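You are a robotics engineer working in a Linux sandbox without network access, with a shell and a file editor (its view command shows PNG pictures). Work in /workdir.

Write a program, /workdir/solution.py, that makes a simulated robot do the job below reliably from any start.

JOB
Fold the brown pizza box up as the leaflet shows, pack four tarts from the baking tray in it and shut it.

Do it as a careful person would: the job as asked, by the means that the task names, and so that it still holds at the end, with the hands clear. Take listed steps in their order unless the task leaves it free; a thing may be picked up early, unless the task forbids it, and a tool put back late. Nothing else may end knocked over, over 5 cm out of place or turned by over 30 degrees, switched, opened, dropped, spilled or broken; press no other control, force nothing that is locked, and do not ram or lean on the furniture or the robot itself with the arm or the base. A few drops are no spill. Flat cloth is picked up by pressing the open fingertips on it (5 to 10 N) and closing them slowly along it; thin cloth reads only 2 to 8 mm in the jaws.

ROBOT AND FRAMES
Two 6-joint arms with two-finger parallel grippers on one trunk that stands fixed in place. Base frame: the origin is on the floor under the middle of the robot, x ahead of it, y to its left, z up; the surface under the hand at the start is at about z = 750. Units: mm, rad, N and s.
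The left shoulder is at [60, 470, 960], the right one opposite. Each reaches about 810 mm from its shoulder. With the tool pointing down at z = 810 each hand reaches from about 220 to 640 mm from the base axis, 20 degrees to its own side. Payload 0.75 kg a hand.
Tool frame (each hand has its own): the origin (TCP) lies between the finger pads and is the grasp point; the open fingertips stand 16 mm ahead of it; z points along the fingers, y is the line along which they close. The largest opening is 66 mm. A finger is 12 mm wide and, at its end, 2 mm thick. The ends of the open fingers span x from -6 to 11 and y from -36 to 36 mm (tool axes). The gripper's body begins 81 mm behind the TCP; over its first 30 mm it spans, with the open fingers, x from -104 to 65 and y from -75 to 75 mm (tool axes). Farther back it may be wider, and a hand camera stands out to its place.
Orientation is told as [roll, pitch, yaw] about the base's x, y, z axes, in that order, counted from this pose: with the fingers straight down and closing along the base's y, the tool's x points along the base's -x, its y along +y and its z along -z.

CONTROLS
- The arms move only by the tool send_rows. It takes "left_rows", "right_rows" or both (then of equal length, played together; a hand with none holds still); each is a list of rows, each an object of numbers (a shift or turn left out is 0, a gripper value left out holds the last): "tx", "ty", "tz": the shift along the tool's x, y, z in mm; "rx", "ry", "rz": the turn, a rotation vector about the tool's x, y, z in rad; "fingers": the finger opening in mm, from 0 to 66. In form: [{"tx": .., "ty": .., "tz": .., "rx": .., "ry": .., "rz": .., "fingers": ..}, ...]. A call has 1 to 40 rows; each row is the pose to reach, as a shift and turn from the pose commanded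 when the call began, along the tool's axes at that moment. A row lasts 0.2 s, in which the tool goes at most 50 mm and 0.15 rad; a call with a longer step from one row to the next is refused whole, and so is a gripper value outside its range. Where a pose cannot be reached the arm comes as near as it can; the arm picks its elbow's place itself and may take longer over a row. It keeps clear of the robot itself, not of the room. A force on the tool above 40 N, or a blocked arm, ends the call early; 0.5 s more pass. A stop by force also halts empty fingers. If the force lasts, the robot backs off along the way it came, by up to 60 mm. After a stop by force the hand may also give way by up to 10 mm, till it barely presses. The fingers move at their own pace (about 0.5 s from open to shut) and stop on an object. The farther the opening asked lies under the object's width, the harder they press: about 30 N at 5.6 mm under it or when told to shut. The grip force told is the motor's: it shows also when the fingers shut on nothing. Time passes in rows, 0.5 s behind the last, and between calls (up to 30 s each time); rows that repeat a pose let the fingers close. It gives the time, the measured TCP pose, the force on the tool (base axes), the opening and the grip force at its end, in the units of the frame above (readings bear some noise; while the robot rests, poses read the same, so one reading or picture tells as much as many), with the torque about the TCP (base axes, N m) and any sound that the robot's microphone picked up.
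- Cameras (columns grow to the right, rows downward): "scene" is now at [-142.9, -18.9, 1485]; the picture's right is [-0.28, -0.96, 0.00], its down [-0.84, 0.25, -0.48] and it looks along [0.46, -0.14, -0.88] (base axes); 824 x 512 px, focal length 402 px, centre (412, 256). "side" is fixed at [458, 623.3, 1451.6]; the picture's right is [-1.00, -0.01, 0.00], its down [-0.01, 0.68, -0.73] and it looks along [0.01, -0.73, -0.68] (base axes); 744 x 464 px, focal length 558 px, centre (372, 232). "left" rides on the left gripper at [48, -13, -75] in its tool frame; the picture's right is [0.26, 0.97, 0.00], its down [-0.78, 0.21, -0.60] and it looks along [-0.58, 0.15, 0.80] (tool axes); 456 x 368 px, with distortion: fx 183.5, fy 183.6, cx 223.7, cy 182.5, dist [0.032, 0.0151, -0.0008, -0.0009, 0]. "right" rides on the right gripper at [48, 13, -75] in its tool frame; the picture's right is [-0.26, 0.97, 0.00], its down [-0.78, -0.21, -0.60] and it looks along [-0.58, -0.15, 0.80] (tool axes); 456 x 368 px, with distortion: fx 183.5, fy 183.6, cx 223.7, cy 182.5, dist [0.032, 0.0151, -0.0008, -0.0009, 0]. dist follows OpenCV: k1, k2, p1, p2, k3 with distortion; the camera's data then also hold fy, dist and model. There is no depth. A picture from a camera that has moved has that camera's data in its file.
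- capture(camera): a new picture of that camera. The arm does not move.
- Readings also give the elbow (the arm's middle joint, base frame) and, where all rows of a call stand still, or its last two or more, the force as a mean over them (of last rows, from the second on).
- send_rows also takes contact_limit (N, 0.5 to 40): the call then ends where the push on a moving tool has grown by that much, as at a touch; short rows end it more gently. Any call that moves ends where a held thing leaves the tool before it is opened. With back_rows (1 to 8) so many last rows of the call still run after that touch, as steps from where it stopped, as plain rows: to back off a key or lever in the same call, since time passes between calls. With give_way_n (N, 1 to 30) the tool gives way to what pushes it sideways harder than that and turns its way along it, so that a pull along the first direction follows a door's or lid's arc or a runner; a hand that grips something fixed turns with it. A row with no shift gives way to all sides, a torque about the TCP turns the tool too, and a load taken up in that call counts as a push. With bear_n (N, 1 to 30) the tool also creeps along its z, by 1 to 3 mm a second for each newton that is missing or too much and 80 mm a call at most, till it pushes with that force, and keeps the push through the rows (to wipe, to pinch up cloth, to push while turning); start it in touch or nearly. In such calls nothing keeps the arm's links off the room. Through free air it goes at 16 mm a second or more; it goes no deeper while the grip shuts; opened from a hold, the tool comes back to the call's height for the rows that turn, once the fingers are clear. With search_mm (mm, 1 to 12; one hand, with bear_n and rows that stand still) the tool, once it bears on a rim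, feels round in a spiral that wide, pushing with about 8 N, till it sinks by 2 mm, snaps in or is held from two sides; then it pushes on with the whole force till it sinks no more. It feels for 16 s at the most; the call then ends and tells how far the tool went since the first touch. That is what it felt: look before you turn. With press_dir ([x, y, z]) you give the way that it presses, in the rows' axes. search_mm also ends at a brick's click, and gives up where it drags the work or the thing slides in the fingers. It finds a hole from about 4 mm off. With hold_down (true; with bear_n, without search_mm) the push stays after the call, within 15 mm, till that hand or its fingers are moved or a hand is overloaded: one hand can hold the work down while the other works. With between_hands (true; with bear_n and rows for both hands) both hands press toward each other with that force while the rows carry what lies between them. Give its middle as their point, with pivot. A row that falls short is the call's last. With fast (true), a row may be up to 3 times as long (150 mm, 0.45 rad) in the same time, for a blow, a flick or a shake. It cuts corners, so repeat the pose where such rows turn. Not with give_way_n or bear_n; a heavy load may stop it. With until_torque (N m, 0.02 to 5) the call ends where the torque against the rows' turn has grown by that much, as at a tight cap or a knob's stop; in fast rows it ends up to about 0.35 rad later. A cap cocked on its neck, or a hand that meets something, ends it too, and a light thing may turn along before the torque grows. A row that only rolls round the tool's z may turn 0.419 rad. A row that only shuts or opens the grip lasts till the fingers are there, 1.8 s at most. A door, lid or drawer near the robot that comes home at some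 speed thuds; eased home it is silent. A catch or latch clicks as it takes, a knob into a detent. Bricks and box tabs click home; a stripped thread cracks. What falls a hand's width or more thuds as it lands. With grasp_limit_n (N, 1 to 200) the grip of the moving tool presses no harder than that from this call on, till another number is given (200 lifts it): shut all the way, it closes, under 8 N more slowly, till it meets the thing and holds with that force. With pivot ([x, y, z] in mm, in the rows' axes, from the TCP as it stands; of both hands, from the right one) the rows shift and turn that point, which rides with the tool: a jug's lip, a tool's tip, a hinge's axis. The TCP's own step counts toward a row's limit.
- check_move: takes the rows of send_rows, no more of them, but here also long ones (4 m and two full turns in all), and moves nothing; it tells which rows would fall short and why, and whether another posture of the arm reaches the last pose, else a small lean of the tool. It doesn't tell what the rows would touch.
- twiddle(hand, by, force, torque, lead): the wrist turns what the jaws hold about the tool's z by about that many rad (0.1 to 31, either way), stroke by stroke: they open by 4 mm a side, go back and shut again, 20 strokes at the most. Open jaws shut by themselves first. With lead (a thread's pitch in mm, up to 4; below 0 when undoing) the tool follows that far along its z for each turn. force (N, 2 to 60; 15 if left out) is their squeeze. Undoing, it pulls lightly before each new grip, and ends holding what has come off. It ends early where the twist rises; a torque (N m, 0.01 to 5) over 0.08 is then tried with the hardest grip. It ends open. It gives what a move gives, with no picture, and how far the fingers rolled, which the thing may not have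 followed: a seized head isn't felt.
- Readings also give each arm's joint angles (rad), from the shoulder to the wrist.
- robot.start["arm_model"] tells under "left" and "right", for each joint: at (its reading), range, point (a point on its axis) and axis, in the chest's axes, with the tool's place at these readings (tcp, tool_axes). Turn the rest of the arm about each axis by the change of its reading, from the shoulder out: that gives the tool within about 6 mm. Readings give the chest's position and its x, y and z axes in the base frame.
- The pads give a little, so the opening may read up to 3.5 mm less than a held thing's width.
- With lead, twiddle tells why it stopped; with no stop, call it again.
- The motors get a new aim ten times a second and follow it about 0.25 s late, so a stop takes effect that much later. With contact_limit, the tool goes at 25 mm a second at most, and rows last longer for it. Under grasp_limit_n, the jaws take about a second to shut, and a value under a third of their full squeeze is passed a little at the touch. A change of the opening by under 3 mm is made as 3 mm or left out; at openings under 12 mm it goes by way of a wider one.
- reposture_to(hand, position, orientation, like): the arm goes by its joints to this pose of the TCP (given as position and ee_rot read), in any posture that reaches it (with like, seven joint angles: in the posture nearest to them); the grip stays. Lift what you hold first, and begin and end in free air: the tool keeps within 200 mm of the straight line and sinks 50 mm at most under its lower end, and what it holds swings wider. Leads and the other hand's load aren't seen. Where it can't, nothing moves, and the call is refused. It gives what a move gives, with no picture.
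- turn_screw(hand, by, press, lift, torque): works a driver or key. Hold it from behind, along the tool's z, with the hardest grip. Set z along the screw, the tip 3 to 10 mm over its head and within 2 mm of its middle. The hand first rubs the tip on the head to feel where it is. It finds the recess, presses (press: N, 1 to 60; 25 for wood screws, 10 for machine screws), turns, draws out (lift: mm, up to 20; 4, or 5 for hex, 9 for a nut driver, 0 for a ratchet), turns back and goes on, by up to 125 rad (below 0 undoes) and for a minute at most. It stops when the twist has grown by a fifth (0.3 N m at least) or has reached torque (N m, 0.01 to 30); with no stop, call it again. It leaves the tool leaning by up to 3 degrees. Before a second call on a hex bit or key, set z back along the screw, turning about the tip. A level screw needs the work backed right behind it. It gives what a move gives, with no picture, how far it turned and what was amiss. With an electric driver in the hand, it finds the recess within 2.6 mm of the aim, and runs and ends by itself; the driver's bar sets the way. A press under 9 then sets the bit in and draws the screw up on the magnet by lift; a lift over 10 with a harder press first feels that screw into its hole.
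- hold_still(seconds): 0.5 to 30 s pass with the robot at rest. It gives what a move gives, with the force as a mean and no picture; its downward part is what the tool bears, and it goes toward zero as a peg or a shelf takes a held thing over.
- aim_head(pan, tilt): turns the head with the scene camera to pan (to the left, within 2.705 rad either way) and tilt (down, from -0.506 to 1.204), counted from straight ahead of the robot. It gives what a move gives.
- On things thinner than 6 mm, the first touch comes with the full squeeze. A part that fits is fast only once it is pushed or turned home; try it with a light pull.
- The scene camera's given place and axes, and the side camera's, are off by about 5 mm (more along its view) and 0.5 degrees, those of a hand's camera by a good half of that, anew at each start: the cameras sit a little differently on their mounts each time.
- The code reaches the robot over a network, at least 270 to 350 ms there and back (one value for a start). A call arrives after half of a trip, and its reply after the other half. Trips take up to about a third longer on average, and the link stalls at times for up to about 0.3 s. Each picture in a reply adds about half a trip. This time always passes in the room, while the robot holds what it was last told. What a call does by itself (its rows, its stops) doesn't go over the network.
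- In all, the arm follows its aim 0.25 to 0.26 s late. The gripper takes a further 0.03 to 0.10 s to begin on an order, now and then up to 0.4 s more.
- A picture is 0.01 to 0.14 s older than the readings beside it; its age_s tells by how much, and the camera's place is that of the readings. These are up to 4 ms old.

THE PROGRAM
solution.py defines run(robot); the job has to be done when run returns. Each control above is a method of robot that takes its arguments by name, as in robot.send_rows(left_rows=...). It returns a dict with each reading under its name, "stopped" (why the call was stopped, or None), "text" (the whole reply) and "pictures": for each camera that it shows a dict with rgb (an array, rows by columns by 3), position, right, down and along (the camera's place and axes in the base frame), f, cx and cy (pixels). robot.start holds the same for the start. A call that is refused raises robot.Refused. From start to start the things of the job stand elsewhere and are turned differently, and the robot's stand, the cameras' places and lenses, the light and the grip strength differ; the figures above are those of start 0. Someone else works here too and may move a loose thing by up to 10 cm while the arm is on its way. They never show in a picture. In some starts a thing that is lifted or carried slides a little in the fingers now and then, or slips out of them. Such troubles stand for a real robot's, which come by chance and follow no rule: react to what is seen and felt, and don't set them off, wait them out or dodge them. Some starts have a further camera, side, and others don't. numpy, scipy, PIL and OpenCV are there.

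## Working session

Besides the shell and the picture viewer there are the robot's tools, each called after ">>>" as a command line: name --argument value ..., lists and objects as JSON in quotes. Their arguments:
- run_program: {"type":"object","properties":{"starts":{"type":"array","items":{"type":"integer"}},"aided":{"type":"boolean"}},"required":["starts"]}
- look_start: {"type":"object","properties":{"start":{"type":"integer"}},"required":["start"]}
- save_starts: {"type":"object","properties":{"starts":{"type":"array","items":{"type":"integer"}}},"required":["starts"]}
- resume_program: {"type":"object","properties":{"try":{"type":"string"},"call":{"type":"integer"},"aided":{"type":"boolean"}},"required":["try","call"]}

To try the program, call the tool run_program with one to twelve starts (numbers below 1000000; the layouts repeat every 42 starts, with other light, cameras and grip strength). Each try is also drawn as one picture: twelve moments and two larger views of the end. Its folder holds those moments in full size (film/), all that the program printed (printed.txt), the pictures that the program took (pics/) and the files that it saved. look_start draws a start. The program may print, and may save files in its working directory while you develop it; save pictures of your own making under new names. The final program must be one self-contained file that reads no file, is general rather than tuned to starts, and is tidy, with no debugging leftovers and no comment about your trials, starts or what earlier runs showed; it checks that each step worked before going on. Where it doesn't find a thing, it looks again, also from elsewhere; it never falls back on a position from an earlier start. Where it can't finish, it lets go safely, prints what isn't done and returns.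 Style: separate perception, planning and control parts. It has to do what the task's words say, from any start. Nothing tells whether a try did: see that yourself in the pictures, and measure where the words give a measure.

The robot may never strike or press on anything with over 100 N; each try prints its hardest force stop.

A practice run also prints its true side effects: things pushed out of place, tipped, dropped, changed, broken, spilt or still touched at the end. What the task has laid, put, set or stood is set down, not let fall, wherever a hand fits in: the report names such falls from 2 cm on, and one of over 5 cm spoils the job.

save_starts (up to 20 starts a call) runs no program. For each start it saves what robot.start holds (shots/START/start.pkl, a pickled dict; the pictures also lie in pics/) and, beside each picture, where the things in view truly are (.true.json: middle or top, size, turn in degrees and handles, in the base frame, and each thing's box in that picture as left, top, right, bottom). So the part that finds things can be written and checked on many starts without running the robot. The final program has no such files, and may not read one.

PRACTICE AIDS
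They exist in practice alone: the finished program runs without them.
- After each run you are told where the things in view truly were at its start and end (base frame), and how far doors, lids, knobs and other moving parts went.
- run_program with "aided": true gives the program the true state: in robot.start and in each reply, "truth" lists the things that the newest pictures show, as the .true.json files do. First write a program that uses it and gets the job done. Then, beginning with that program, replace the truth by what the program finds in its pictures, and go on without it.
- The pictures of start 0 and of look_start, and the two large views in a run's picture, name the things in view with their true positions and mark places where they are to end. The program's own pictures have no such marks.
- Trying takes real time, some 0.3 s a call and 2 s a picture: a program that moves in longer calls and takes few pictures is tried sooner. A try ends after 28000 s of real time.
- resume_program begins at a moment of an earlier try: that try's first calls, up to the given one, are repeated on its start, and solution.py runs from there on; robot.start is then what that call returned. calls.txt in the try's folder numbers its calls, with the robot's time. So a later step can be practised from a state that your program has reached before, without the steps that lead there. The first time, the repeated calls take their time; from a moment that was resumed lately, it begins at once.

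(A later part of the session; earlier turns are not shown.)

>>> run_program --starts '[0,1,6,10,14,18]' --aided true

```text
start 0: the program ran to its end; ended at 162 s after 74 calls; force stops 0; side effects: tart box is still touched; picture: runs/056_start0/film.png
truly, at the start (base frame, mm): brown pizza box middle [438.0, -149.0, 751.0], turned 156.0 degrees; tart middle [501.0, 224.0, 764.0], turned 87.0 degrees; brown pizza box inside top [438.0, -150.0, 753.0], turned 156.0 degrees; tart middle [564.0, 124.0, 764.0], turned 37.0 degrees; tart middle [583.0, 206.0, 764.0], turned 137.0 degrees; tart middle [482.0, 143.0, 764.0], turned -13.0 degrees; baking tray middle [532.0, 174.0, 754.0], turned -13.0 degrees; brown pizza box right front ear middle [385.0, 3.0, 751.0], turned to -0.0 degrees (shut 90.0, open 0.0); brown pizza box right side middle [337.0, -104.0, 751.0], turned to 0.0 degrees (shut 90.0, open 0.0); red towel middle [416.0, 440.0, 771.0], its own corners [[446.0, 491.0, 751.0], [460.0, 377.0, 751.0], [414.0, 402.0, 787.0], [389.0, 546.0, 751.0]], 27% lying open; brown pizza box right back ear middle [291.0, -209.0, 751.0], turned to 0.0 degrees (shut 90.0, open 0.0); brown pizza box inner wall middle [508.0, 7.0, 751.0], turned to 0.0 degrees (shut 90.0, open 0.0); brown pizza box wall top middle [497.0, -18.0, 751.0], turned to -0.0 degrees (shut 90.0, open 0.0); brown pizza box front wall middle [486.0, -43.0, 751.0], turned to -0.0 degrees (shut 90.0, open 0.0); brown pizza box back wall middle [391.0, -255.0, 751.0], turned to -0.0 degrees (shut 90.0, open 0.0); brown pizza box right lid wing middle [253.0, -317.0, 751.0], turned to 0.0 degrees (shut 90.0, open 0.0)
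truly, at the end (base frame, mm): brown pizza box middle [297.0, -500.0, 1101.0], turned -109.0 degrees; tart middle [501.0, 224.0, 764.0], turned 87.0 degrees; tart middle [564.0, 124.0, 764.0], turned 37.0 degrees; tart middle [583.0, 206.0, 764.0], turned 137.0 degrees; tart middle [482.0, 143.0, 764.0], turned -13.0 degrees; brown pizza box right side middle [278.0, -556.0, 1008.0], turned to 7.0 degrees (shut 90.0, open 0.0); brown pizza box right back ear middle [386.0, -596.0, 1010.0], turned to 0.1 degrees (shut 90.0, open 0.0); brown pizza box right front ear middle [167.0, -515.0, 1006.0], turned to 0.9 degrees (shut 90.0, open 0.0); brown pizza box back wall middle [405.0, -540.0, 1103.0], turned to -1.3 degrees (shut 90.0, open 0.0); brown pizza box front wall middle [188.0, -460.0, 1099.0], turned to 0.1 degrees (shut 90.0, open 0.0); brown pizza box wall top middle [162.0, -450.0, 1099.0], turned to 0.0 degrees (shut 90.0, open 0.0); brown pizza box left side middle [315.0, -447.0, 1197.0], turned to 0.1 degrees (shut 90.0, open 0.0); brown pizza box inner wall middle [137.0, -441.0, 1099.0], turned to 0.0 degrees (shut 90.0, open 0.0); brown pizza box left back ear middle [423.0, -487.0, 1199.0], turned to 0.2 degrees (shut 90.0, open 0.0); brown pizza box right lid wing middle [496.0, -625.0, 1016.0], turned to 0.0 degrees (shut 90.0, open 0.0); brown pizza box left front ear middle [205.0, -406.0, 1195.0], turned to 0.1 degrees (shut 90.0, open 0.0)
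truly, parts that move: brown pizza box right front ear turns from 90 (shut) to 0 (open) degrees: -0 at the start, -0 to 1.1 on the way, 0.9 at the end; brown pizza box right side turns from 90 (shut) to 0 (open) degrees: 0 at the start, 0 to 7 on the way, 7 at the end; brown pizza box right back ear turns from 90 (shut) to 0 (open) degrees: 0 at the start, 0 to 0.1 on the way, 0.1 at the end; brown pizza box inner wall turns from 90 (shut) to 0 (open) degrees: 0 at the start, 0 to 0 on the way, 0 at the end; brown pizza box wall top turns from 90 (shut) to 0 (open) degrees: -0 at the start, -0 to -0 on the way, 0 at the end; brown pizza box front wall turns from 90 (shut) to 0 (open) degrees: -0 at the start, -0 to 0.1 on the way, 0.1 at the end; brown pizza box back wall turns from 90 (shut) to 0 (open) degrees: -0 at the start, -1.9 to 0.1 on the way, -1.3 at the end; brown pizza box right lid wing turns from 90 (shut) to 0 (open) degrees: 0 at the start, 0 to 0 on the way, 0 at the end

start 1: the program ran to its end; ended at 126 s after 61 calls; force stops 0; side effects: tart box is still touched; picture: runs/056_start1/film.png
truly, at the start (base frame, mm): brown pizza box middle [333.0, -138.0, 751.0], turned 173.0 degrees; tart middle [493.0, 263.0, 764.0], turned 144.0 degrees; brown pizza box inside top [333.0, -140.0, 753.0], turned 173.0 degrees; tart middle [401.0, 188.0, 764.0], turned -6.0 degrees; tart middle [409.0, 271.0, 764.0], turned 94.0 degrees; tart middle [484.0, 179.0, 764.0], turned 44.0 degrees; brown pizza box front wall middle [348.0, -23.0, 751.0], turned to -0.0 degrees (shut 90.0, open 0.0); brown pizza box wall top middle [351.0, 4.0, 751.0], turned to -0.0 degrees (shut 90.0, open 0.0); brown pizza box inner wall middle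 [354.0, 31.0, 751.0], turned to 0.0 degrees (shut 90.0, open 0.0); brown pizza box left front ear middle [457.0, -35.0, 751.0], turned to -0.0 degrees (shut 90.0, open 0.0); brown pizza box right front ear middle [238.0, -8.0, 751.0], turned to -0.0 degrees (shut 90.0, open 0.0); brown pizza box left side middle [443.0, -152.0, 751.0], turned to 0.0 degrees (shut 90.0, open 0.0); brown pizza box right side middle [223.0, -124.0, 751.0], turned to 0.0 degrees (shut 90.0, open 0.0); baking tray middle [447.0, 225.0, 754.0], turned -6.0 degrees; brown pizza box back wall middle [318.0, -253.0, 751.0], turned to -0.0 degrees (shut 90.0, open 0.0); brown pizza box left back ear middle [428.0, -266.0, 751.0], turned to 0.0 degrees (shut 90.0, open 0.0)
truly, at the end (base frame, mm): brown pizza box middle [305.0, -507.0, 1098.0], turned -111.0 degrees; tart middle [493.0, 263.0, 764.0], turned 144.0 degrees; brown pizza box inside top [306.0, -509.0, 1099.0], turned -111.0 degrees; tart middle [401.0, 188.0, 764.0], turned -6.0 degrees; tart middle [409.0, 271.0, 764.0], turned 94.0 degrees; tart middle [484.0, 179.0, 764.0], turned 44.0 degrees; brown pizza box right side middle [285.0, -559.0, 1002.0], turned to -1.4 degrees (shut 90.0, open 0.0); brown pizza box right back ear middle [393.0, -600.0, 1002.0], turned to 0.1 degrees (shut 90.0, open 0.0); brown pizza box right front ear middle [185.0, -506.0, 995.0], turned to -33.0 degrees (shut 90.0, open 0.0); brown pizza box back wall middle [413.0, -548.0, 1098.0], turned to -1.2 degrees (shut 90.0, open 0.0); brown pizza box front wall middle [197.0, -466.0, 1098.0], turned to 0.1 degrees (shut 90.0, open 0.0); brown pizza box wall top middle [171.0, -456.0, 1098.0], turned to 0.0 degrees (shut 90.0, open 0.0); brown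 pizza box left side middle [325.0, -455.0, 1194.0], turned to 0.1 degrees (shut 90.0, open 0.0); brown pizza box inner wall middle [146.0, -447.0, 1098.0], turned to 0.0 degrees (shut 90.0, open 0.0); brown pizza box left back ear middle [433.0, -496.0, 1193.0], turned to 0.1 degrees (shut 90.0, open 0.0); brown pizza box right lid wing middle [503.0, -633.0, 1009.0], turned to 0.0 degrees (shut 90.0, open 0.0)
truly, parts that move: brown pizza box front wall turns from 90 (shut) to 0 (open) degrees: -0 at the start, -0 to 0.1 on the way, 0.1 at the end; brown pizza box wall top turns from 90 (shut) to 0 (open) degrees: -0 at the start, -0 to -0 on the way, 0 at the end; brown pizza box inner wall turns from 90 (shut) to 0 (open) degrees: 0 at the start, 0 to 0 on the way, 0 at the end; brown pizza box left front ear turns from 90 (shut) to 0 (open) degrees: -0 at the start, -0 to -0 on the way, 0 at the end; brown pizza box right front ear turns from 90 (shut) to 0 (open) degrees: -0 at the start, -33.1 to 0.2 on the way, -33 at the end; brown pizza box left side turns from 90 (shut) to 0 (open) degrees: 0 at the start, 0 to 0.1 on the way, 0.1 at the end; brown pizza box right side turns from 90 (shut) to 0 (open) degrees: 0 at the start, -1.5 to 0.4 on the way, -1.4 at the end; brown pizza box back wall turns from 90 (shut) to 0 (open) degrees: -0 at the start, -1.8 to 0.1 on the way, -1.2 at the end

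start 6: the program ran to its end; ended at 109 s after 59 calls; force stops 0; side effects: tart box is still touched; tart box right dust is still touched; picture: runs/056_start6/film.png
truly, at the start (base frame, mm): brown pizza box middle [366.0, -313.0, 751.0], turned 168.0 degrees; tart middle [309.0, 50.0, 764.0], turned -118.0 degrees; brown pizza box inside top [366.0, -314.0, 753.0], turned 168.0 degrees; tart middle [396.0, -31.0, 764.0], turned 92.0 degrees; tart middle [393.0, 53.0, 764.0], turned 142.0 degrees; tart middle [312.0, -34.0, 764.0], turned -168.0 degrees; baking tray middle [352.0, 10.0, 754.0], turned 92.0 degrees; brown pizza box right side middle [258.0, -290.0, 751.0], turned to 0.0 degrees (shut 90.0, open 0.0); brown pizza box front wall middle [389.0, -199.0, 751.0], turned to -0.0 degrees (shut 90.0, open 0.0); brown pizza box right front ear middle [281.0, -175.0, 751.0], turned to -0.0 degrees (shut 90.0, open 0.0); brown pizza box wall top middle [395.0, -172.0, 751.0], turned to -0.0 degrees (shut 90.0, open 0.0); brown pizza box inner wall middle [400.0, -146.0, 751.0], turned to 0.0 degrees (shut 90.0, open 0.0); brown pizza box back wall middle [343.0, -426.0, 751.0], turned to -0.0 degrees (shut 90.0, open 0.0); brown pizza box right back ear middle [235.0, -403.0, 751.0], turned to 0.0 degrees (shut 90.0, open 0.0); brown pizza box left side middle [474.0, -335.0, 751.0], turned to 0.0 degrees (shut 90.0, open 0.0); brown pizza box left front ear middle [498.0, -220.0, 751.0], turned to -0.0 degrees (shut 90.0, open 0.0)
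truly, at the end (base frame, mm): brown pizza box middle [255.0, -643.0, 1099.0], turned 70.0 degrees; tart middle [309.0, 50.0, 764.0], turned -118.0 degrees; brown pizza box inside top [254.0, -641.0, 1100.0], turned 70.0 degrees; tart middle [396.0, -31.0, 764.0], turned 92.0 degrees; tart middle [393.0, 53.0, 764.0], turned 142.0 degrees; tart middle [312.0, -34.0, 764.0], turned -168.0 degrees; brown pizza box right side middle [272.0, -597.0, 1000.0], turned to 0.9 degrees (shut 90.0, open 0.0); brown pizza box right front ear middle [383.0, -635.0, 1001.0], turned to 0.6 degrees (shut 90.0, open 0.0); brown pizza box right back ear middle [163.0, -559.0, 1000.0], turned to 0.1 degrees (shut 90.0, open 0.0); brown pizza box front wall middle [365.0, -681.0, 1100.0], turned to 0.5 degrees (shut 90.0, open 0.0); brown pizza box back wall middle [145.0, -608.0, 1098.0], turned to -7.2 degrees (shut 90.0, open 0.0); brown pizza box wall top middle [391.0, -690.0, 1100.0], turned to -0.0 degrees (shut 90.0, open 0.0); brown pizza box inner wall middle [416.0, -698.0, 1100.0], turned to -0.0 degrees (shut 90.0, open 0.0); brown pizza box left side middle [239.0, -689.0, 1199.0], turned to -0.0 degrees (shut 90.0, open 0.0); brown pizza box left front ear middle [350.0, -727.0, 1199.0], turned to 0.0 degrees (shut 90.0, open 0.0); brown pizza box left back ear middle [130.0, -651.0, 1198.0], turned to 0.0 degrees (shut 90.0, open 0.0)
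truly, parts that move: brown pizza box right side turns from 90 (shut) to 0 (open) degrees: 0 at the start, 0 to 0.9 on the way, 0.9 at the end; brown pizza box front wall turns from 90 (shut) to 0 (open) degrees: -0 at the start, -0 to 0.5 on the way, 0.5 at the end; brown pizza box right front ear turns from 90 (shut) to 0 (open) degrees: -0 at the start, -0 to 0.7 on the way, 0.6 at the end; brown pizza box wall top turns from 90 (shut) to 0 (open) degrees: -0 at the start, -0 to -0 on the way, -0 at the end; brown pizza box inner wall turns from 90 (shut) to 0 (open) degrees: 0 at the start, 0 to 0 on the way, -0 at the end; brown pizza box back wall turns from 90 (shut) to 0 (open) degrees: -0 at the start, -7.3 to 0.1 on the way, -7.2 at the end; brown pizza box right back ear turns from 90 (shut) to 0 (open) degrees: 0 at the start, 0 to 0.1 on the way, 0.1 at the end; brown pizza box left side turns from 90 (shut) to 0 (open) degrees: 0 at the start, 0 to 0 on the way, -0 at the end

start 10: the program ran to its end; ended at 163 s after 76 calls; force stops 0; side effects: tart box is still touched; picture: runs/056_start10/film.png
truly, at the start (base frame, mm): brown pizza box middle [418.0, -247.0, 751.0], turned -162.0 degrees; tart middle [488.0, 103.0, 764.0], turned -111.0 degrees; brown pizza box inside top [418.0, -248.0, 753.0], turned -162.0 degrees; tart middle [584.0, 33.0, 764.0], turned 99.0 degrees; tart middle [571.0, 116.0, 764.0], turned 149.0 degrees; tart middle [501.0, 20.0, 764.0], turned -161.0 degrees; brown pizza box inner wall middle [366.0, -85.0, 751.0], turned to 0.0 degrees (shut 90.0, open 0.0); brown pizza box right side middle [312.0, -281.0, 751.0], turned to 0.0 degrees (shut 90.0, open 0.0); brown pizza box front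 wall middle [382.0, -137.0, 751.0], turned to -0.0 degrees (shut 90.0, open 0.0); brown pizza box right front ear middle [277.0, -169.0, 751.0], turned to -0.0 degrees (shut 90.0, open 0.0); brown pizza box wall top middle [374.0, -110.0, 751.0], turned to -0.0 degrees (shut 90.0, open 0.0); baking tray middle [536.0, 68.0, 754.0], turned 99.0 degrees; brown pizza box left side middle [523.0, -213.0, 751.0], turned to 0.0 degrees (shut 90.0, open 0.0); brown pizza box back wall middle [453.0, -357.0, 751.0], turned to -0.0 degrees (shut 90.0, open 0.0); brown pizza box left front ear middle [487.0, -101.0, 751.0], turned to -0.0 degrees (shut 90.0, open 0.0); brown pizza box right back ear middle [348.0, -390.0, 751.0], turned to 0.0 degrees (shut 90.0, open 0.0)
truly, at the end (base frame, mm): brown pizza box middle [305.0, -502.0, 1104.0], turned -108.0 degrees; tart middle [488.0, 103.0, 764.0], turned -111.0 degrees; brown pizza box inside top [306.0, -503.0, 1105.0], turned -108.0 degrees; tart middle [584.0, 33.0, 764.0], turned 99.0 degrees; tart middle [571.0, 116.0, 764.0], turned 149.0 degrees; tart middle [501.0, 20.0, 764.0], turned -161.0 degrees; brown pizza box right side middle [285.0, -562.0, 1015.0], turned to 22.6 degrees (shut 90.0, open 0.0); brown pizza box right back ear middle [393.0, -602.0, 1018.0], turned to 0.1 degrees (shut 90.0, open 0.0); brown pizza box right front ear middle [175.0, -521.0, 1012.0], turned to 0.7 degrees (shut 90.0, open 0.0); brown pizza box back wall middle [413.0, -542.0, 1107.0], turned to -1.3 degrees (shut 90.0, open 0.0); brown pizza box front wall middle [196.0, -461.0, 1101.0], turned to 0.6 degrees (shut 90.0, open 0.0); brown pizza box wall top middle [170.0, -452.0, 1101.0], turned to 0.1 degrees (shut 90.0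, open 0.0); brown pizza box inner wall middle [145.0, -443.0, 1100.0], turned to 0.1 degrees (shut 90.0, open 0.0); brown pizza box left side middle [322.0, -448.0, 1199.0], turned to 0.2 degrees (shut 90.0, open 0.0); brown pizza box left back ear middle [430.0, -489.0, 1202.0], turned to 0.2 degrees (shut 90.0, open 0.0); brown pizza box right lid wing middle [505.0, -627.0, 1021.0], turned to 0.0 degrees (shut 90.0, open 0.0)
truly, parts that move: brown pizza box inner wall turns from 90 (shut) to 0 (open) degrees: 0 at the start, 0 to 0.1 on the way, 0.1 at the end; brown pizza box right side turns from 90 (shut) to 0 (open) degrees: 0 at the start, 0 to 50 on the way, 22.6 at the end; brown pizza box front wall turns from 90 (shut) to 0 (open) degrees: -0 at the start, -0 to 0.6 on the way, 0.6 at the end; brown pizza box right front ear turns from 90 (shut) to 0 (open) degrees: -0 at the start, -0 to 0.9 on the way, 0.7 at the end; brown pizza box wall top turns from 90 (shut) to 0 (open) degrees: -0 at the start, -0 to 0.1 on the way, 0.1 at the end; brown pizza box left side turns from 90 (shut) to 0 (open) degrees: 0 at the start, 0 to 0.2 on the way, 0.2 at the end; brown pizza box back wall turns from 90 (shut) to 0 (open) degrees: -0 at the start, -2.2 to 0.1 on the way, -1.3 at the end; brown pizza box left front ear turns from 90 (shut) to 0 (open) degrees: -0 at the start, -0 to -0 on the way, -0 at the end

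start 14: the program ran to its end; ended at 108 s after 58 calls; force stops 0; side effects: tart box is still touched; tart box right dust is still touched; picture: runs/056_start14/film.png
truly, at the start (base frame, mm): brown pizza box middle [409.0, -345.0, 751.0], turned -152.0 degrees; tart middle [371.0, -13.0, 764.0], turned 38.0 degrees; brown pizza box inside top [410.0, -347.0, 753.0], turned -152.0 degrees; tart middle [438.0, 39.0, 764.0], turned 88.0 degrees; tart middle [320.0, 54.0, 764.0], turned 138.0 degrees; tart middle [386.0, 105.0, 764.0], turned -172.0 degrees; baking tray middle [379.0, 46.0, 754.0], turned 38.0 degrees; brown pizza box inner wall middle [330.0, -195.0, 751.0], turned to 0.0 degrees (shut 90.0, open 0.0); brown pizza box front wall middle [355.0, -243.0, 751.0], turned to -0.0 degrees (shut 90.0, open 0.0); brown pizza box wall top middle [343.0, -219.0, 751.0], turned to -0.0 degrees (shut 90.0, open 0.0); brown pizza box left front ear middle [452.0, -190.0, 751.0], turned to -0.0 degrees (shut 90.0, open 0.0); brown pizza box right front ear middle [257.0, -293.0, 751.0], turned to -0.0 degrees (shut 90.0, open 0.0); brown pizza box right side middle [311.0, -397.0, 751.0], turned to 0.0 degrees (shut 90.0, open 0.0); red towel middle [366.0, 340.0, 771.0], its own corners [[396.0, 391.0, 751.0], [410.0, 277.0, 751.0], [364.0, 302.0, 787.0], [339.0, 446.0, 751.0]], 27% lying open; brown pizza box left side middle [507.0, -294.0, 751.0], turned to 0.0 degrees (shut 90.0, open 0.0); brown pizza box back wall middle [463.0, -448.0, 751.0], turned to -0.0 degrees (shut 90.0, open 0.0)
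truly, at the end (base frame, mm): brown pizza box middle [254.0, -640.0, 1102.0], turned 69.0 degrees; tart middle [371.0, -13.0, 764.0], turned 38.0 degrees; brown pizza box inside top [252.0, -638.0, 1103.0], turned 69.0 degrees; tart middle [438.0, 39.0, 764.0], turned 88.0 degrees; tart middle [320.0, 54.0, 764.0], turned 138.0 degrees; tart middle [386.0, 105.0, 764.0], turned -172.0 degrees; brown pizza box right side middle [272.0, -591.0, 1005.0], turned to 11.1 degrees (shut 90.0, open 0.0); brown pizza box right front ear middle [383.0, -629.0, 1007.0], turned to 0.0 degrees (shut 90.0, open 0.0); brown pizza box right back ear middle [163.0, -554.0, 1003.0], turned to 0.0 degrees (shut 90.0, open 0.0); brown pizza box front wall middle [363.0, -677.0, 1104.0], turned to 0.1 degrees (shut 90.0, open 0.0); brown pizza box back wall middle [143.0, -605.0, 1099.0], turned to -7.5 degrees (shut 90.0, open 0.0); brown pizza box wall top middle [389.0, -686.0, 1104.0], turned to -0.0 degrees (shut 90.0, open 0.0); brown pizza box inner wall middle [415.0, -694.0, 1105.0], turned to -0.0 degrees (shut 90.0, open 0.0); brown pizza box left side middle [237.0, -684.0, 1202.0], turned to -0.0 degrees (shut 90.0, open 0.0); brown pizza box left front ear middle [348.0, -722.0, 1203.0], turned to 0.1 degrees (shut 90.0, open 0.0); brown pizza box left back ear middle [128.0, -647.0, 1200.0], turned to 0.0 degrees (shut 90.0, open 0.0)
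truly, parts that move: brown pizza box inner wall turns from 90 (shut) to 0 (open) degrees: 0 at the start, 0 to 0 on the way, -0 at the end; brown pizza box front wall turns from 90 (shut) to 0 (open) degrees: -0 at the start, -0 to 0.1 on the way, 0.1 at the end; brown pizza box wall top turns from 90 (shut) to 0 (open) degrees: -0 at the start, -0 to -0 on the way, -0 at the end; brown pizza box left front ear turns from 90 (shut) to 0 (open) degrees: -0 at the start, -0 to 0.1 on the way, 0.1 at the end; brown pizza box right front ear turns from 90 (shut) to 0 (open) degrees: -0 at the start, -0 to -0 on the way, 0 at the end; brown pizza box right side turns from 90 (shut) to 0 (open) degrees: 0 at the start, 0 to 11.1 on the way, 11.1 at the end; brown pizza box left side turns from 90 (shut) to 0 (open) degrees: 0 at the start, 0 to 0 on the way, -0 at the end; brown pizza box back wall turns from 90 (shut) to 0 (open) degrees: -0 at the start, -7.5 to 0.1 on the way, -7.5 at the end

start 18: the program ran to its end; ended at 125 s after 62 calls; force stops 0; side effects: tart box is still touched; tart box right dust is still touched; picture: runs/056_start18/film.png
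truly, at the start (base frame, mm): brown pizza box middle [503.0, -144.0, 751.0], turned -171.0 degrees; tart middle [506.0, 162.0, 764.0], turned -18.0 degrees; brown pizza box inside top [503.0, -146.0, 753.0], turned -171.0 degrees; tart middle [488.0, 244.0, 764.0], turned -118.0 degrees; tart middle [570.0, 262.0, 764.0], turned -168.0 degrees; tart middle [588.0, 180.0, 764.0], turned -68.0 degrees; brown pizza box right side middle [393.0, -161.0, 751.0], turned to 0.0 degrees (shut 90.0, open 0.0); brown pizza box right front ear middle [376.0, -45.0, 751.0], turned to -0.0 degrees (shut 90.0, open 0.0); brown pizza box front wall middle [485.0, -30.0, 751.0], turned to -0.0 degrees (shut 90.0, open 0.0); brown pizza box right back ear middle [411.0, -275.0, 751.0], turned to 0.0 degrees (shut 90.0, open 0.0); brown pizza box wall top middle [481.0, -3.0, 751.0], turned to -0.0 degrees (shut 90.0, open 0.0); brown pizza box inner wall middle [477.0, 24.0, 751.0], turned to 0.0 degrees (shut 90.0, open 0.0); brown pizza box back wall middle [520.0, -259.0, 751.0], turned to -0.0 degrees (shut 90.0, open 0.0); red towel middle [466.0, 490.0, 771.0], its own corners [[496.0, 540.0, 751.0], [510.0, 427.0, 751.0], [464.0, 452.0, 787.0], [439.0, 596.0, 751.0]], 27% lying open; brown pizza box left side middle [612.0, -127.0, 751.0], turned to 0.0 degrees (shut 90.0, open 0.0); brown pizza box left front ear middle [594.0, -11.0, 751.0], turned to -0.0 degrees (shut 90.0, open 0.0)
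truly, at the end (base frame, mm): brown pizza box middle [254.0, -646.0, 1105.0], turned 71.0 degrees; tart middle [506.0, 162.0, 764.0], turned -18.0 degrees; tart middle [488.0, 244.0, 764.0], turned -118.0 degrees; tart middle [570.0, 262.0, 764.0], turned -168.0 degrees; tart middle [588.0, 180.0, 764.0], turned -68.0 degrees; brown pizza box right side middle [272.0, -595.0, 1009.0], turned to 18.4 degrees (shut 90.0, open 0.0); brown pizza box right back ear middle [163.0, -558.0, 1009.0], turned to 0.2 degrees (shut 90.0, open 0.0); brown pizza box right front ear middle [383.0, -633.0, 1009.0], turned to 0.2 degrees (shut 90.0, open 0.0); brown pizza box front wall middle [364.0, -683.0, 1105.0], turned to 0.5 degrees (shut 90.0, open 0.0); brown pizza box back wall middle [144.0, -610.0, 1103.0], turned to -6.8 degrees (shut 90.0, open 0.0); brown pizza box wall top middle [390.0, -692.0, 1105.0], turned to 0.0 degrees (shut 90.0, open 0.0); brown pizza box inner wall middle [415.0, -700.0, 1105.0], turned to -0.0 degrees (shut 90.0, open 0.0); brown pizza box left side middle [239.0, -690.0, 1205.0], turned to 0.2 degrees (shut 90.0, open 0.0); brown pizza box left back ear middle [130.0, -652.0, 1205.0], turned to 0.3 degrees (shut 90.0, open 0.0); brown pizza box left front ear middle [350.0, -728.0, 1205.0], turned to 0.2 degrees (shut 90.0, open 0.0); brown pizza box right lid wing middle [46.0, -552.0, 1003.0], turned to -0.0 degrees (shut 90.0, open 0.0)
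truly, parts that move: brown pizza box right side turns from 90 (shut) to 0 (open) degrees: 0 at the start, 0 to 18.5 on the way, 18.4 at the end; brown pizza box right front ear turns from 90 (shut) to 0 (open) degrees: -0 at the start, -0 to 0.3 on the way, 0.2 at the end; brown pizza box front wall turns from 90 (shut) to 0 (open) degrees: -0 at the start, -0 to 0.5 on the way, 0.5 at the end; brown pizza box right back ear turns from 90 (shut) to 0 (open) degrees: 0 at the start, 0 to 0.3 on the way, 0.2 at the end; brown pizza box wall top turns from 90 (shut) to 0 (open) degrees: -0 at the start, -0 to -0 on the way, 0 at the end; brown pizza box inner wall turns from 90 (shut) to 0 (open) degrees: 0 at the start, 0 to 0 on the way, -0 at the end; brown pizza box back wall turns from 90 (shut) to 0 (open) degrees: -0 at the start, -6.8 to 0.1 on the way, -6.8 at the end; brown pizza box left side turns from 90 (shut) to 0 (open) degrees: 0 at the start, 0 to 0.2 on the way, 0.2 at the end
```

```bash
cd /workdir && for s in 0 1 6 10; do echo "--- $s"; cut -c1-220 runs/056_start$s/out.txt; done
```

```text
--- 0
== stage 0 finding the box call 0 t0
6 scan 0.81 [442 -156 -23] T[438 -149 -24]
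8 lookR 146/18 s3 [441 -161 -24] z0 T[438 -149 -24] 
10 lookR 193/18 s7 [445 -155 -23] z-0 T[438 -149 -24] 
12 lookR 157/3 s2 [445 -158 -24] z0 T[438 -149 -24] 
14 lookR 107/9 s4 [448 -158 -24] z1 T[438 -149 -24] 
== stage 1 folding the sides call 14 t30
16 lookR 95/3 s0 [449 -156 -25] z0 T[438 -149 -24] 
19 lookR 145/20 s1 [446 -238 -22] z0 T[438 -229 -22] 
21 lookR 116/5 s0 [447 -238 -23] z0 T[438 -229 -22] 
26 nip -2.4 in [-11 3] /12 out [48 1] w59 g11 F [2 0 17]
27 swept 55 in [-8 3] /11 out [26 38] w49 g0 F [3 -2 19]
28 peek [435 -229 -22] 
32 lookR 138/19 s1 [441 -243 -22] z0 T[432 -234 -22] 
34 lookR 116/3 s0 [442 -243 -22] z0 T[432 -234 -22] 
38 nip -2.4 in [-10 3] /12 out [48 0] w58 g11 F [-0 1 13]
39 swept 58 in [-6 3] /10 out [26 35] w45 g0 F [-0 1 19]
40 peek [432 -235 -22] 
44 searched [330 -133 -16] T[298 -312 158]
44 TROUBLE the box is not where it was expected look:1299 < look:1907 < hover:1309 < overview:1317 < crease:1446 < fold_sides:1764
45 peek [298 -312 158] 
51 scan 0.01 [230 -77 -16] T[296 -500 71]
53 scan 0.01 [230 -95 -16] T[297 -500 71]
55 scan 0.01 [234 -59 -16] T[297 -500 71]
55 TROUBLE the box or the tarts were not found scan:1265
56 peek [297 -500 71] 
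60 scan 0.01 [234 -81 -16] T[297 -500 71]
62 scan 0.01 [234 -87 -16] T[297 -500 71]
64 scan 0.01 [234 -59 -16] T[297 -500 71]
64 TROUBLE the box or the tarts were not found scan:1265
65 peek [297 -500 71] 
69 scan 0.01 [230 -71 -18] T[297 -500 71]
71 scan 0.01 [230 -87 -18] T[297 -500 71]
73 scan 0.01 [234 -63 -16] T[297 -500 71]
73 TROUBLE the box or the tarts were not found scan:1265
74 peek [297 -500 71] 
GAVE UP
real 121 s
--- 1
== stage 0 finding the box call 0 t0
6 scan 0.73 [336 -152 -7] T[333 -138 -7]
8 lookR 155/19 s2 [328 -142 -5] z0 T[333 -138 -7] 
10 lookR 139/9 s1 [331 -140 -6] z0 T[333 -138 -7] 
12 lookR 154/5 s3 [335 -142 -7] z-1 T[333 -138 -7] 
14 lookR 105/8 s1 [337 -142 -8] z0 T[333 -138 -7] 
== stage 1 folding the sides call 14 t29
16 lookR 96/3 s0 [337 -142 -8] z-0 T[333 -138 -7] 
19 lookR 145/24 s0 [372 -144 -9] z-0 T[368 -141 -9] 
21 lookR 119/4 s0 [371 -145 -9] z-0 T[368 -141 -9] 
25 nip -2.4 in [-9 2] /12 out [48 0] w57 g8 F [1 0 12]
26 swept 54 in [-7 3] /9 out [27 37] w48 g0 F [1 -0 20]
27 peek [367 -141 -9] 
31 searched [229 -19 -1] T[256 -246 170]
31 TROUBLE the box is not where it was expected look:1299 < look:1907 < hover:1309 < overview:1317 < crease:1446 < fold_sides:1764
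32 peek [256 -246 170] nfe=-33
38 scan 0.05 [571 9 5] T[305 -507 69]
40 scan 0.05 [571 3 7] T[305 -507 69]
42 scan 0.06 [551 7 44] T[305 -507 69]
42 TROUBLE the box or the tarts were not found scan:1265
43 peek [305 -507 69] nfe=-33
47 scan 0.05 [567 1 7] T[305 -507 69]
49 scan 0.05 [571 11 5] T[305 -507 69]
51 scan 0.05 [551 7 44] T[305 -507 69]
51 TROUBLE the box or the tarts were not found scan:1265
52 peek [305 -507 69] nfe=-33
56 scan 0.05 [571 9 5] T[305 -507 69]
58 scan 0.05 [567 3 9] T[305 -507 69]
60 scan 0.05 [551 7 44] T[305 -507 69]
60 TROUBLE the box or the tarts were not found scan:1265
61 peek [305 -507 69] nfe=-33
GAVE UP
real 110 s
--- 6
== stage 0 finding the box call 0 t0
6 scan 0.78 [374 -306 -12] T[366 -313 -12]
8 lookR 150/20 s1 [369 -315 -12] z0 T[366 -313 -12] 
10 lookR 198/10 s1 [369 -312 -11] z0 T[366 -313 -12] 
12 lookR 157/1 s2 [368 -313 -11] z0 T[366 -313 -12] 
14 lookR 103/10 s2 [369 -313 -12] z1 T[366 -313 -12] 
== stage 1 folding the sides call 14 t30
16 lookR 96/1 s0 [369 -310 -12] z-0 T[366 -313 -12] 
23 nip -2.4 in [-8 3] /12 out [48 0] w56 g12 F [1 3 13]
24 swept 53 in [-6 3] /8 out [26 36] w46 g0 F [-0 2 21]
25 peek [364 -312 -11] 
29 searched [477 -354 -12] T[390 -437 -11]
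29 TROUBLE the box is not where it was expected look:1299 < look:1907 < hover:1309 < overview:1317 < crease:1446 < fold_sides:1764
30 peek [389 -437 -11] 
36 scan 0.03 [161 -292 -10] T[254 -642 -109]
38 scan 0.02 [157 -296 -12] T[254 -642 -109]
40 scan 0.02 [157 -286 -12] T[255 -642 -110]
40 TROUBLE the box or the tarts were not found scan:1265
41 peek [255 -643 -110] back=-7
45 scan 0.03 [161 -296 -10] T[255 -643 -110]
47 scan 0.02 [157 -286 -12] T[255 -643 -109]
49 scan 0.02 [157 -318 -12] T[255 -643 -110]
49 TROUBLE the box or the tarts were not found scan:1265
50 peek [255 -643 -110] back=-7
54 scan 0.03 [161 -296 -10] T[255 -643 -110]
56 scan 0.02 [157 -338 -12] T[255 -643 -110]
58 scan 0.03 [157 -328 -12] T[255 -643 -110]
58 TROUBLE the box or the tarts were not found scan:1265
59 peek [255 -643 -110] back=-7
GAVE UP
real 96 s
--- 10
== stage 0 finding the box call 0 t0
6 scan 0.83 [424 -240 16] T[418 -247 18]
8 lookR 150/22 s4 [416 -253 18] z0 T[418 -247 18] 
10 lookR 201/12 s8 [419 -251 17] z1 T[418 -247 18] 
12 lookR 159/1 s3 [417 -252 18] z1 T[418 -247 18] 
14 lookR 82/13 s2 [418 -252 17] z1 T[418 -247 18] 
== stage 1 folding the sides call 14 t30
16 lookR 111/11 s0 [419 -251 17] z0 T[418 -247 18] 
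25 nip -2.4 in [-9 3] /12 out [49 1] w58 g10 F [-1 1 14]
26 swept 55 in [-5 3] /10 out [28 37] w47 g0 F [0 1 22]
27 peek [417 -247 18] 
31 lookR 148/20 s1 [419 -256 17] z1 T[420 -249 18] 
33 lookR 112/9 s0 [421 -255 17] z0 T[420 -249 18] 
38 nip -1.8 in [-9 3] /12 out [49 1] w58 g10 F [2 0 14]
39 swept 56 in [-4 3] /10 out [29 38] w48 g4 F [1 7 24]
40 peek [420 -249 18] ns=50
   STOP 41 stopped in row 3 (right hand): the held thing left the tool; the comma [0.8, 0.0, -0.7]
46 searched [291 -247 17] T[366 -393 -162]
46 TROUBLE the box is not where it was expected look:1299 < look:1907 < hover:1309 < overview:1317 < crease:1446 < fold_sides:1764
47 peek [366 -393 -162] ns=23
53 scan 0.11 [621 -215 55] T[305 -501 71]
55 scan 0.11 [625 -219 55] T[305 -501 71]
57 scan 0.12 [621 -211 53] T[305 -501 72]
57 TROUBLE the box or the tarts were not found scan:1265
58 peek [305 -501 72] ns=23
62 scan 0.12 [621 -215 55] T[305 -501 72]
64 scan 0.11 [625 -219 55] T[305 -502 72]
66 scan 0.11 [615 -217 55] T[305 -502 72]
66 TROUBLE the box or the tarts were not found scan:1265
67 peek [305 -502 72] ns=23
71 scan 0.12 [621 -215 55] T[305 -502 72]
73 scan 0.12 [625 -219 55] T[305 -502 72]
75 scan 0.10 [621 -211 53] T[305 -502 72]
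75 TROUBLE the box or the tarts were not found scan:1265
76 peek [305 -502 72] ns=23
GAVE UP
real 122 s
```

View /workdir/runs/056_start1/film.png

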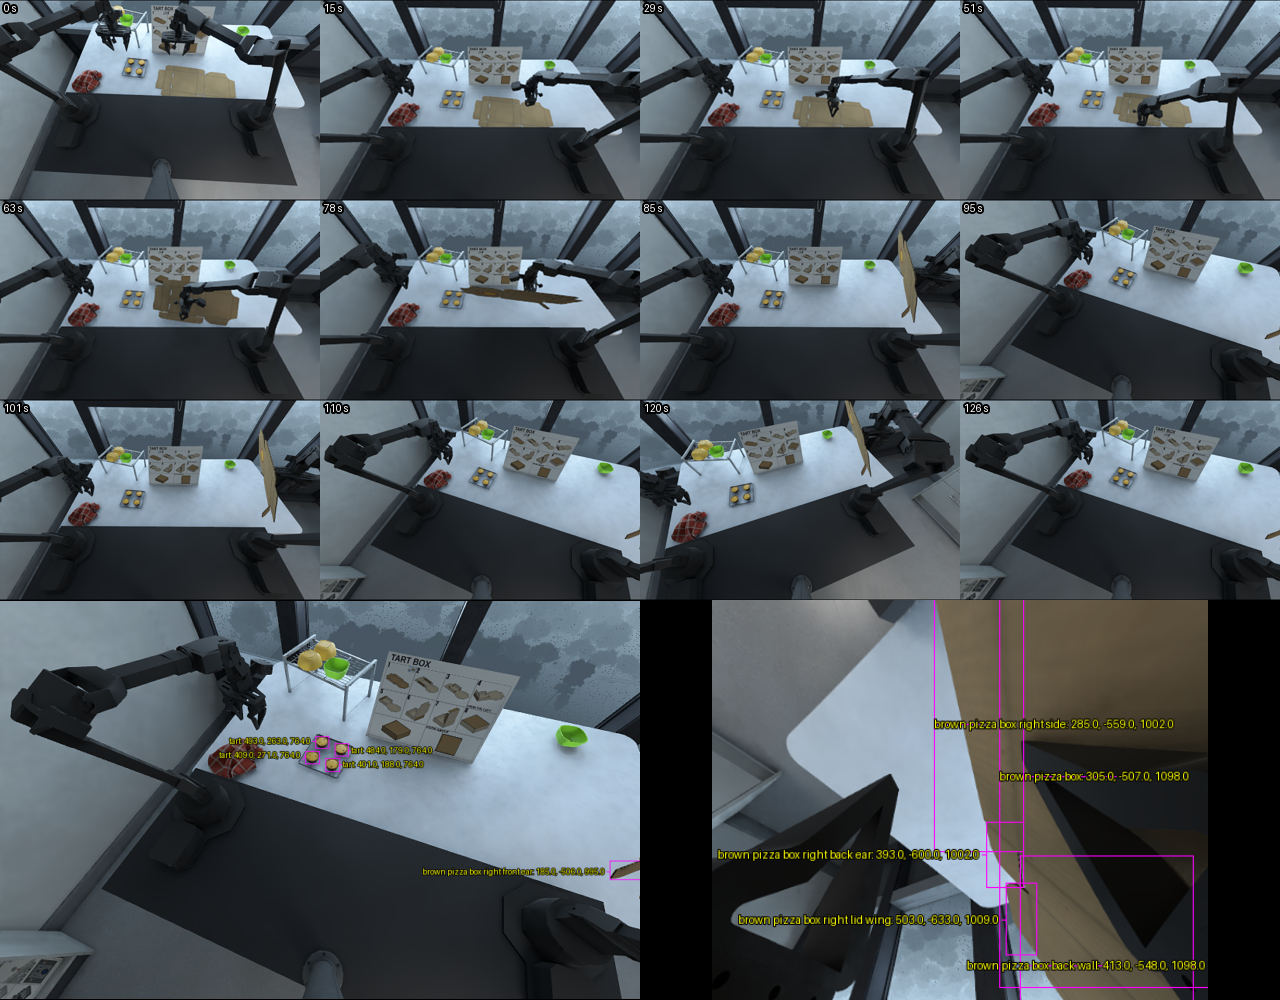

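```bash
cd /workdir && sed -n 18,36p runs/056_start1/calls.txt | cut -c1-200; grep -n "def release" -A12 src_old/*.py | head -40; grep -n "def pinch" -A28 src_old/*.py | cut -d- -f3- | head -50
```

```text
18 38.5 s send_rows
19 38.8 s capture
20 45.2 s send_rows
21 45.5 s capture
22 47.5 s send_rows
23 49.5 s send_rows
24 50.6 s send_rows
25 56.8 s send_rows
26 60.1 s send_rows
27 60.4 s capture
28 63.2 s send_rows
29 64.3 s reposture_to
30 70.4 s send_rows
31 70.7 s capture
32 72.7 s capture
33 75.3 s send_rows
34 77.8 s send_rows
35 79.2 s send_rows
36 83.1 s send_rows
src_old/d_plan.py:124:    def release(self):
src_old/d_plan.py-125-        roll, width = self.last
src_old/d_plan.py-126-        steps = [self.step(*place, PRESS / 2) for place in self.way_back]
src_old/d_plan.py-127-        steps += [self.step(roll, width, 0, rise)._replace(fingers=None) for rise in (2, 8, 15)]
src_old/d_plan.py-128-        for share in np.linspace(0, 1, 5)[1:]:
src_old/d_plan.py-129-            steps.append(self.step(roll * (1 - 0.4 * share), width + (OPEN - width) * share, 0, 16 + 8 * share))
src_old/d_plan.py-130-        return steps + [self.step(0.45 * roll, OPEN, 0, 45), self.step(0.3 * roll, OPEN, 0, 70)]
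src_old/d_plan.py-131-
src_old/d_plan.py-132-
src_old/d_plan.py-133-class RollOver:
src_old/d_plan.py-134-    """The left hand's steps for rolling the inner wall over the ears while the box is held down.  The hand leans
src_old/d_plan.py-135-    outward: its lower fingertip pushes the front wall upright, then the upper one presses the inner wall round."""
src_old/d_plan.py-136-    UPRIGHT, OUTER, INNER, TORQUE = 88.0, 35.0, 26.0, 110.0
--
src_old/d_plan.py:178:    def release(self, tip):
src_old/d_plan.py-179-        return [Step(tip @ shift(z=-back), width) for width, back in ((30, 0), (36, 10), (42, 30), (55, 60), (OPEN, 90))]
src_old/d_plan.py-180-
src_old/d_plan.py-181-
src_old/d_plan.py-182-def wall_grip(width, height, gap=0.0):
src_old/d_plan.py-183-    """The right hand's tip frame astride the front wall, with the outer fingertip this gap outside it."""
src_old/d_plan.py-184-    return shift(56, 93 + gap - width / 2, height) @ turn(y=13) @ DOWN
src_old/d_plan.py-185-
src_old/d_plan.py-186-
src_old/d_plan.py-187-def on_ridge(rise):
src_old/d_plan.py-188-    """The left hand's tip frame when its shut fingers lie this far above the front wall's top."""
src_old/d_plan.py-189-    return shift(-55, 75, 49 + rise) @ turn(x=-40) @ DOWN
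src_old/d_plan.py-190-
src_old/f_job.py:144:    def pinch(self, plan, goal):
        """One stroke that folds a flap farther."""
        arm, roll = self.right, -3.0 if plan.angle < 10 else -0.5
        arm.follow(placed(self.box, plan.near(roll)))
        arm.true_up()
        arm.follow(placed(self.box, plan.land(roll)), grasp_limit_n=NIP)
        roll = self.bear(plan, roll); self.tips(plan, 'bear %.1f' % roll)
        if plan.angle < 40:
            arm.grip([OPEN - 4, plan.nip()])
            self.tips(plan, 'nip %.1f' % roll)
            plan.anchor(inv(self.box) @ arm.tip(), arm.reading('width'))
        arm.follow(placed(self.box, plan.fold(roll, goal)), bear_n=BEAR)
        self.tips(plan, 'swept %.0f' % plan.reached); self.peek()
        if plan.reached >= goal:
            arm.wait(6)
        arm.follow(placed(self.box, plan.release()))

    def angle(self, flap):
        return max(sum(self.folds.get(name, 0.0) for name in flap.hinges), 0.0)

    def plan_pinch(self, flap, angle):
        plans = [Pinch(flap.crease, flap.length, flipped, angle) for flipped in (False, True)]
        return max(plans, key=lambda plan: min(self.right.room([self.box @ tip for tip in plan.rolls()]), 0.2))

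    def crease(self, name):
        """Folds a flap that lies on the table till it rests at its least angle or more."""
        flap, guesses = FLAPS[name], ({},)
        count, corner = len(flap.hinges), 6.0 * (name == 'front wall')
```

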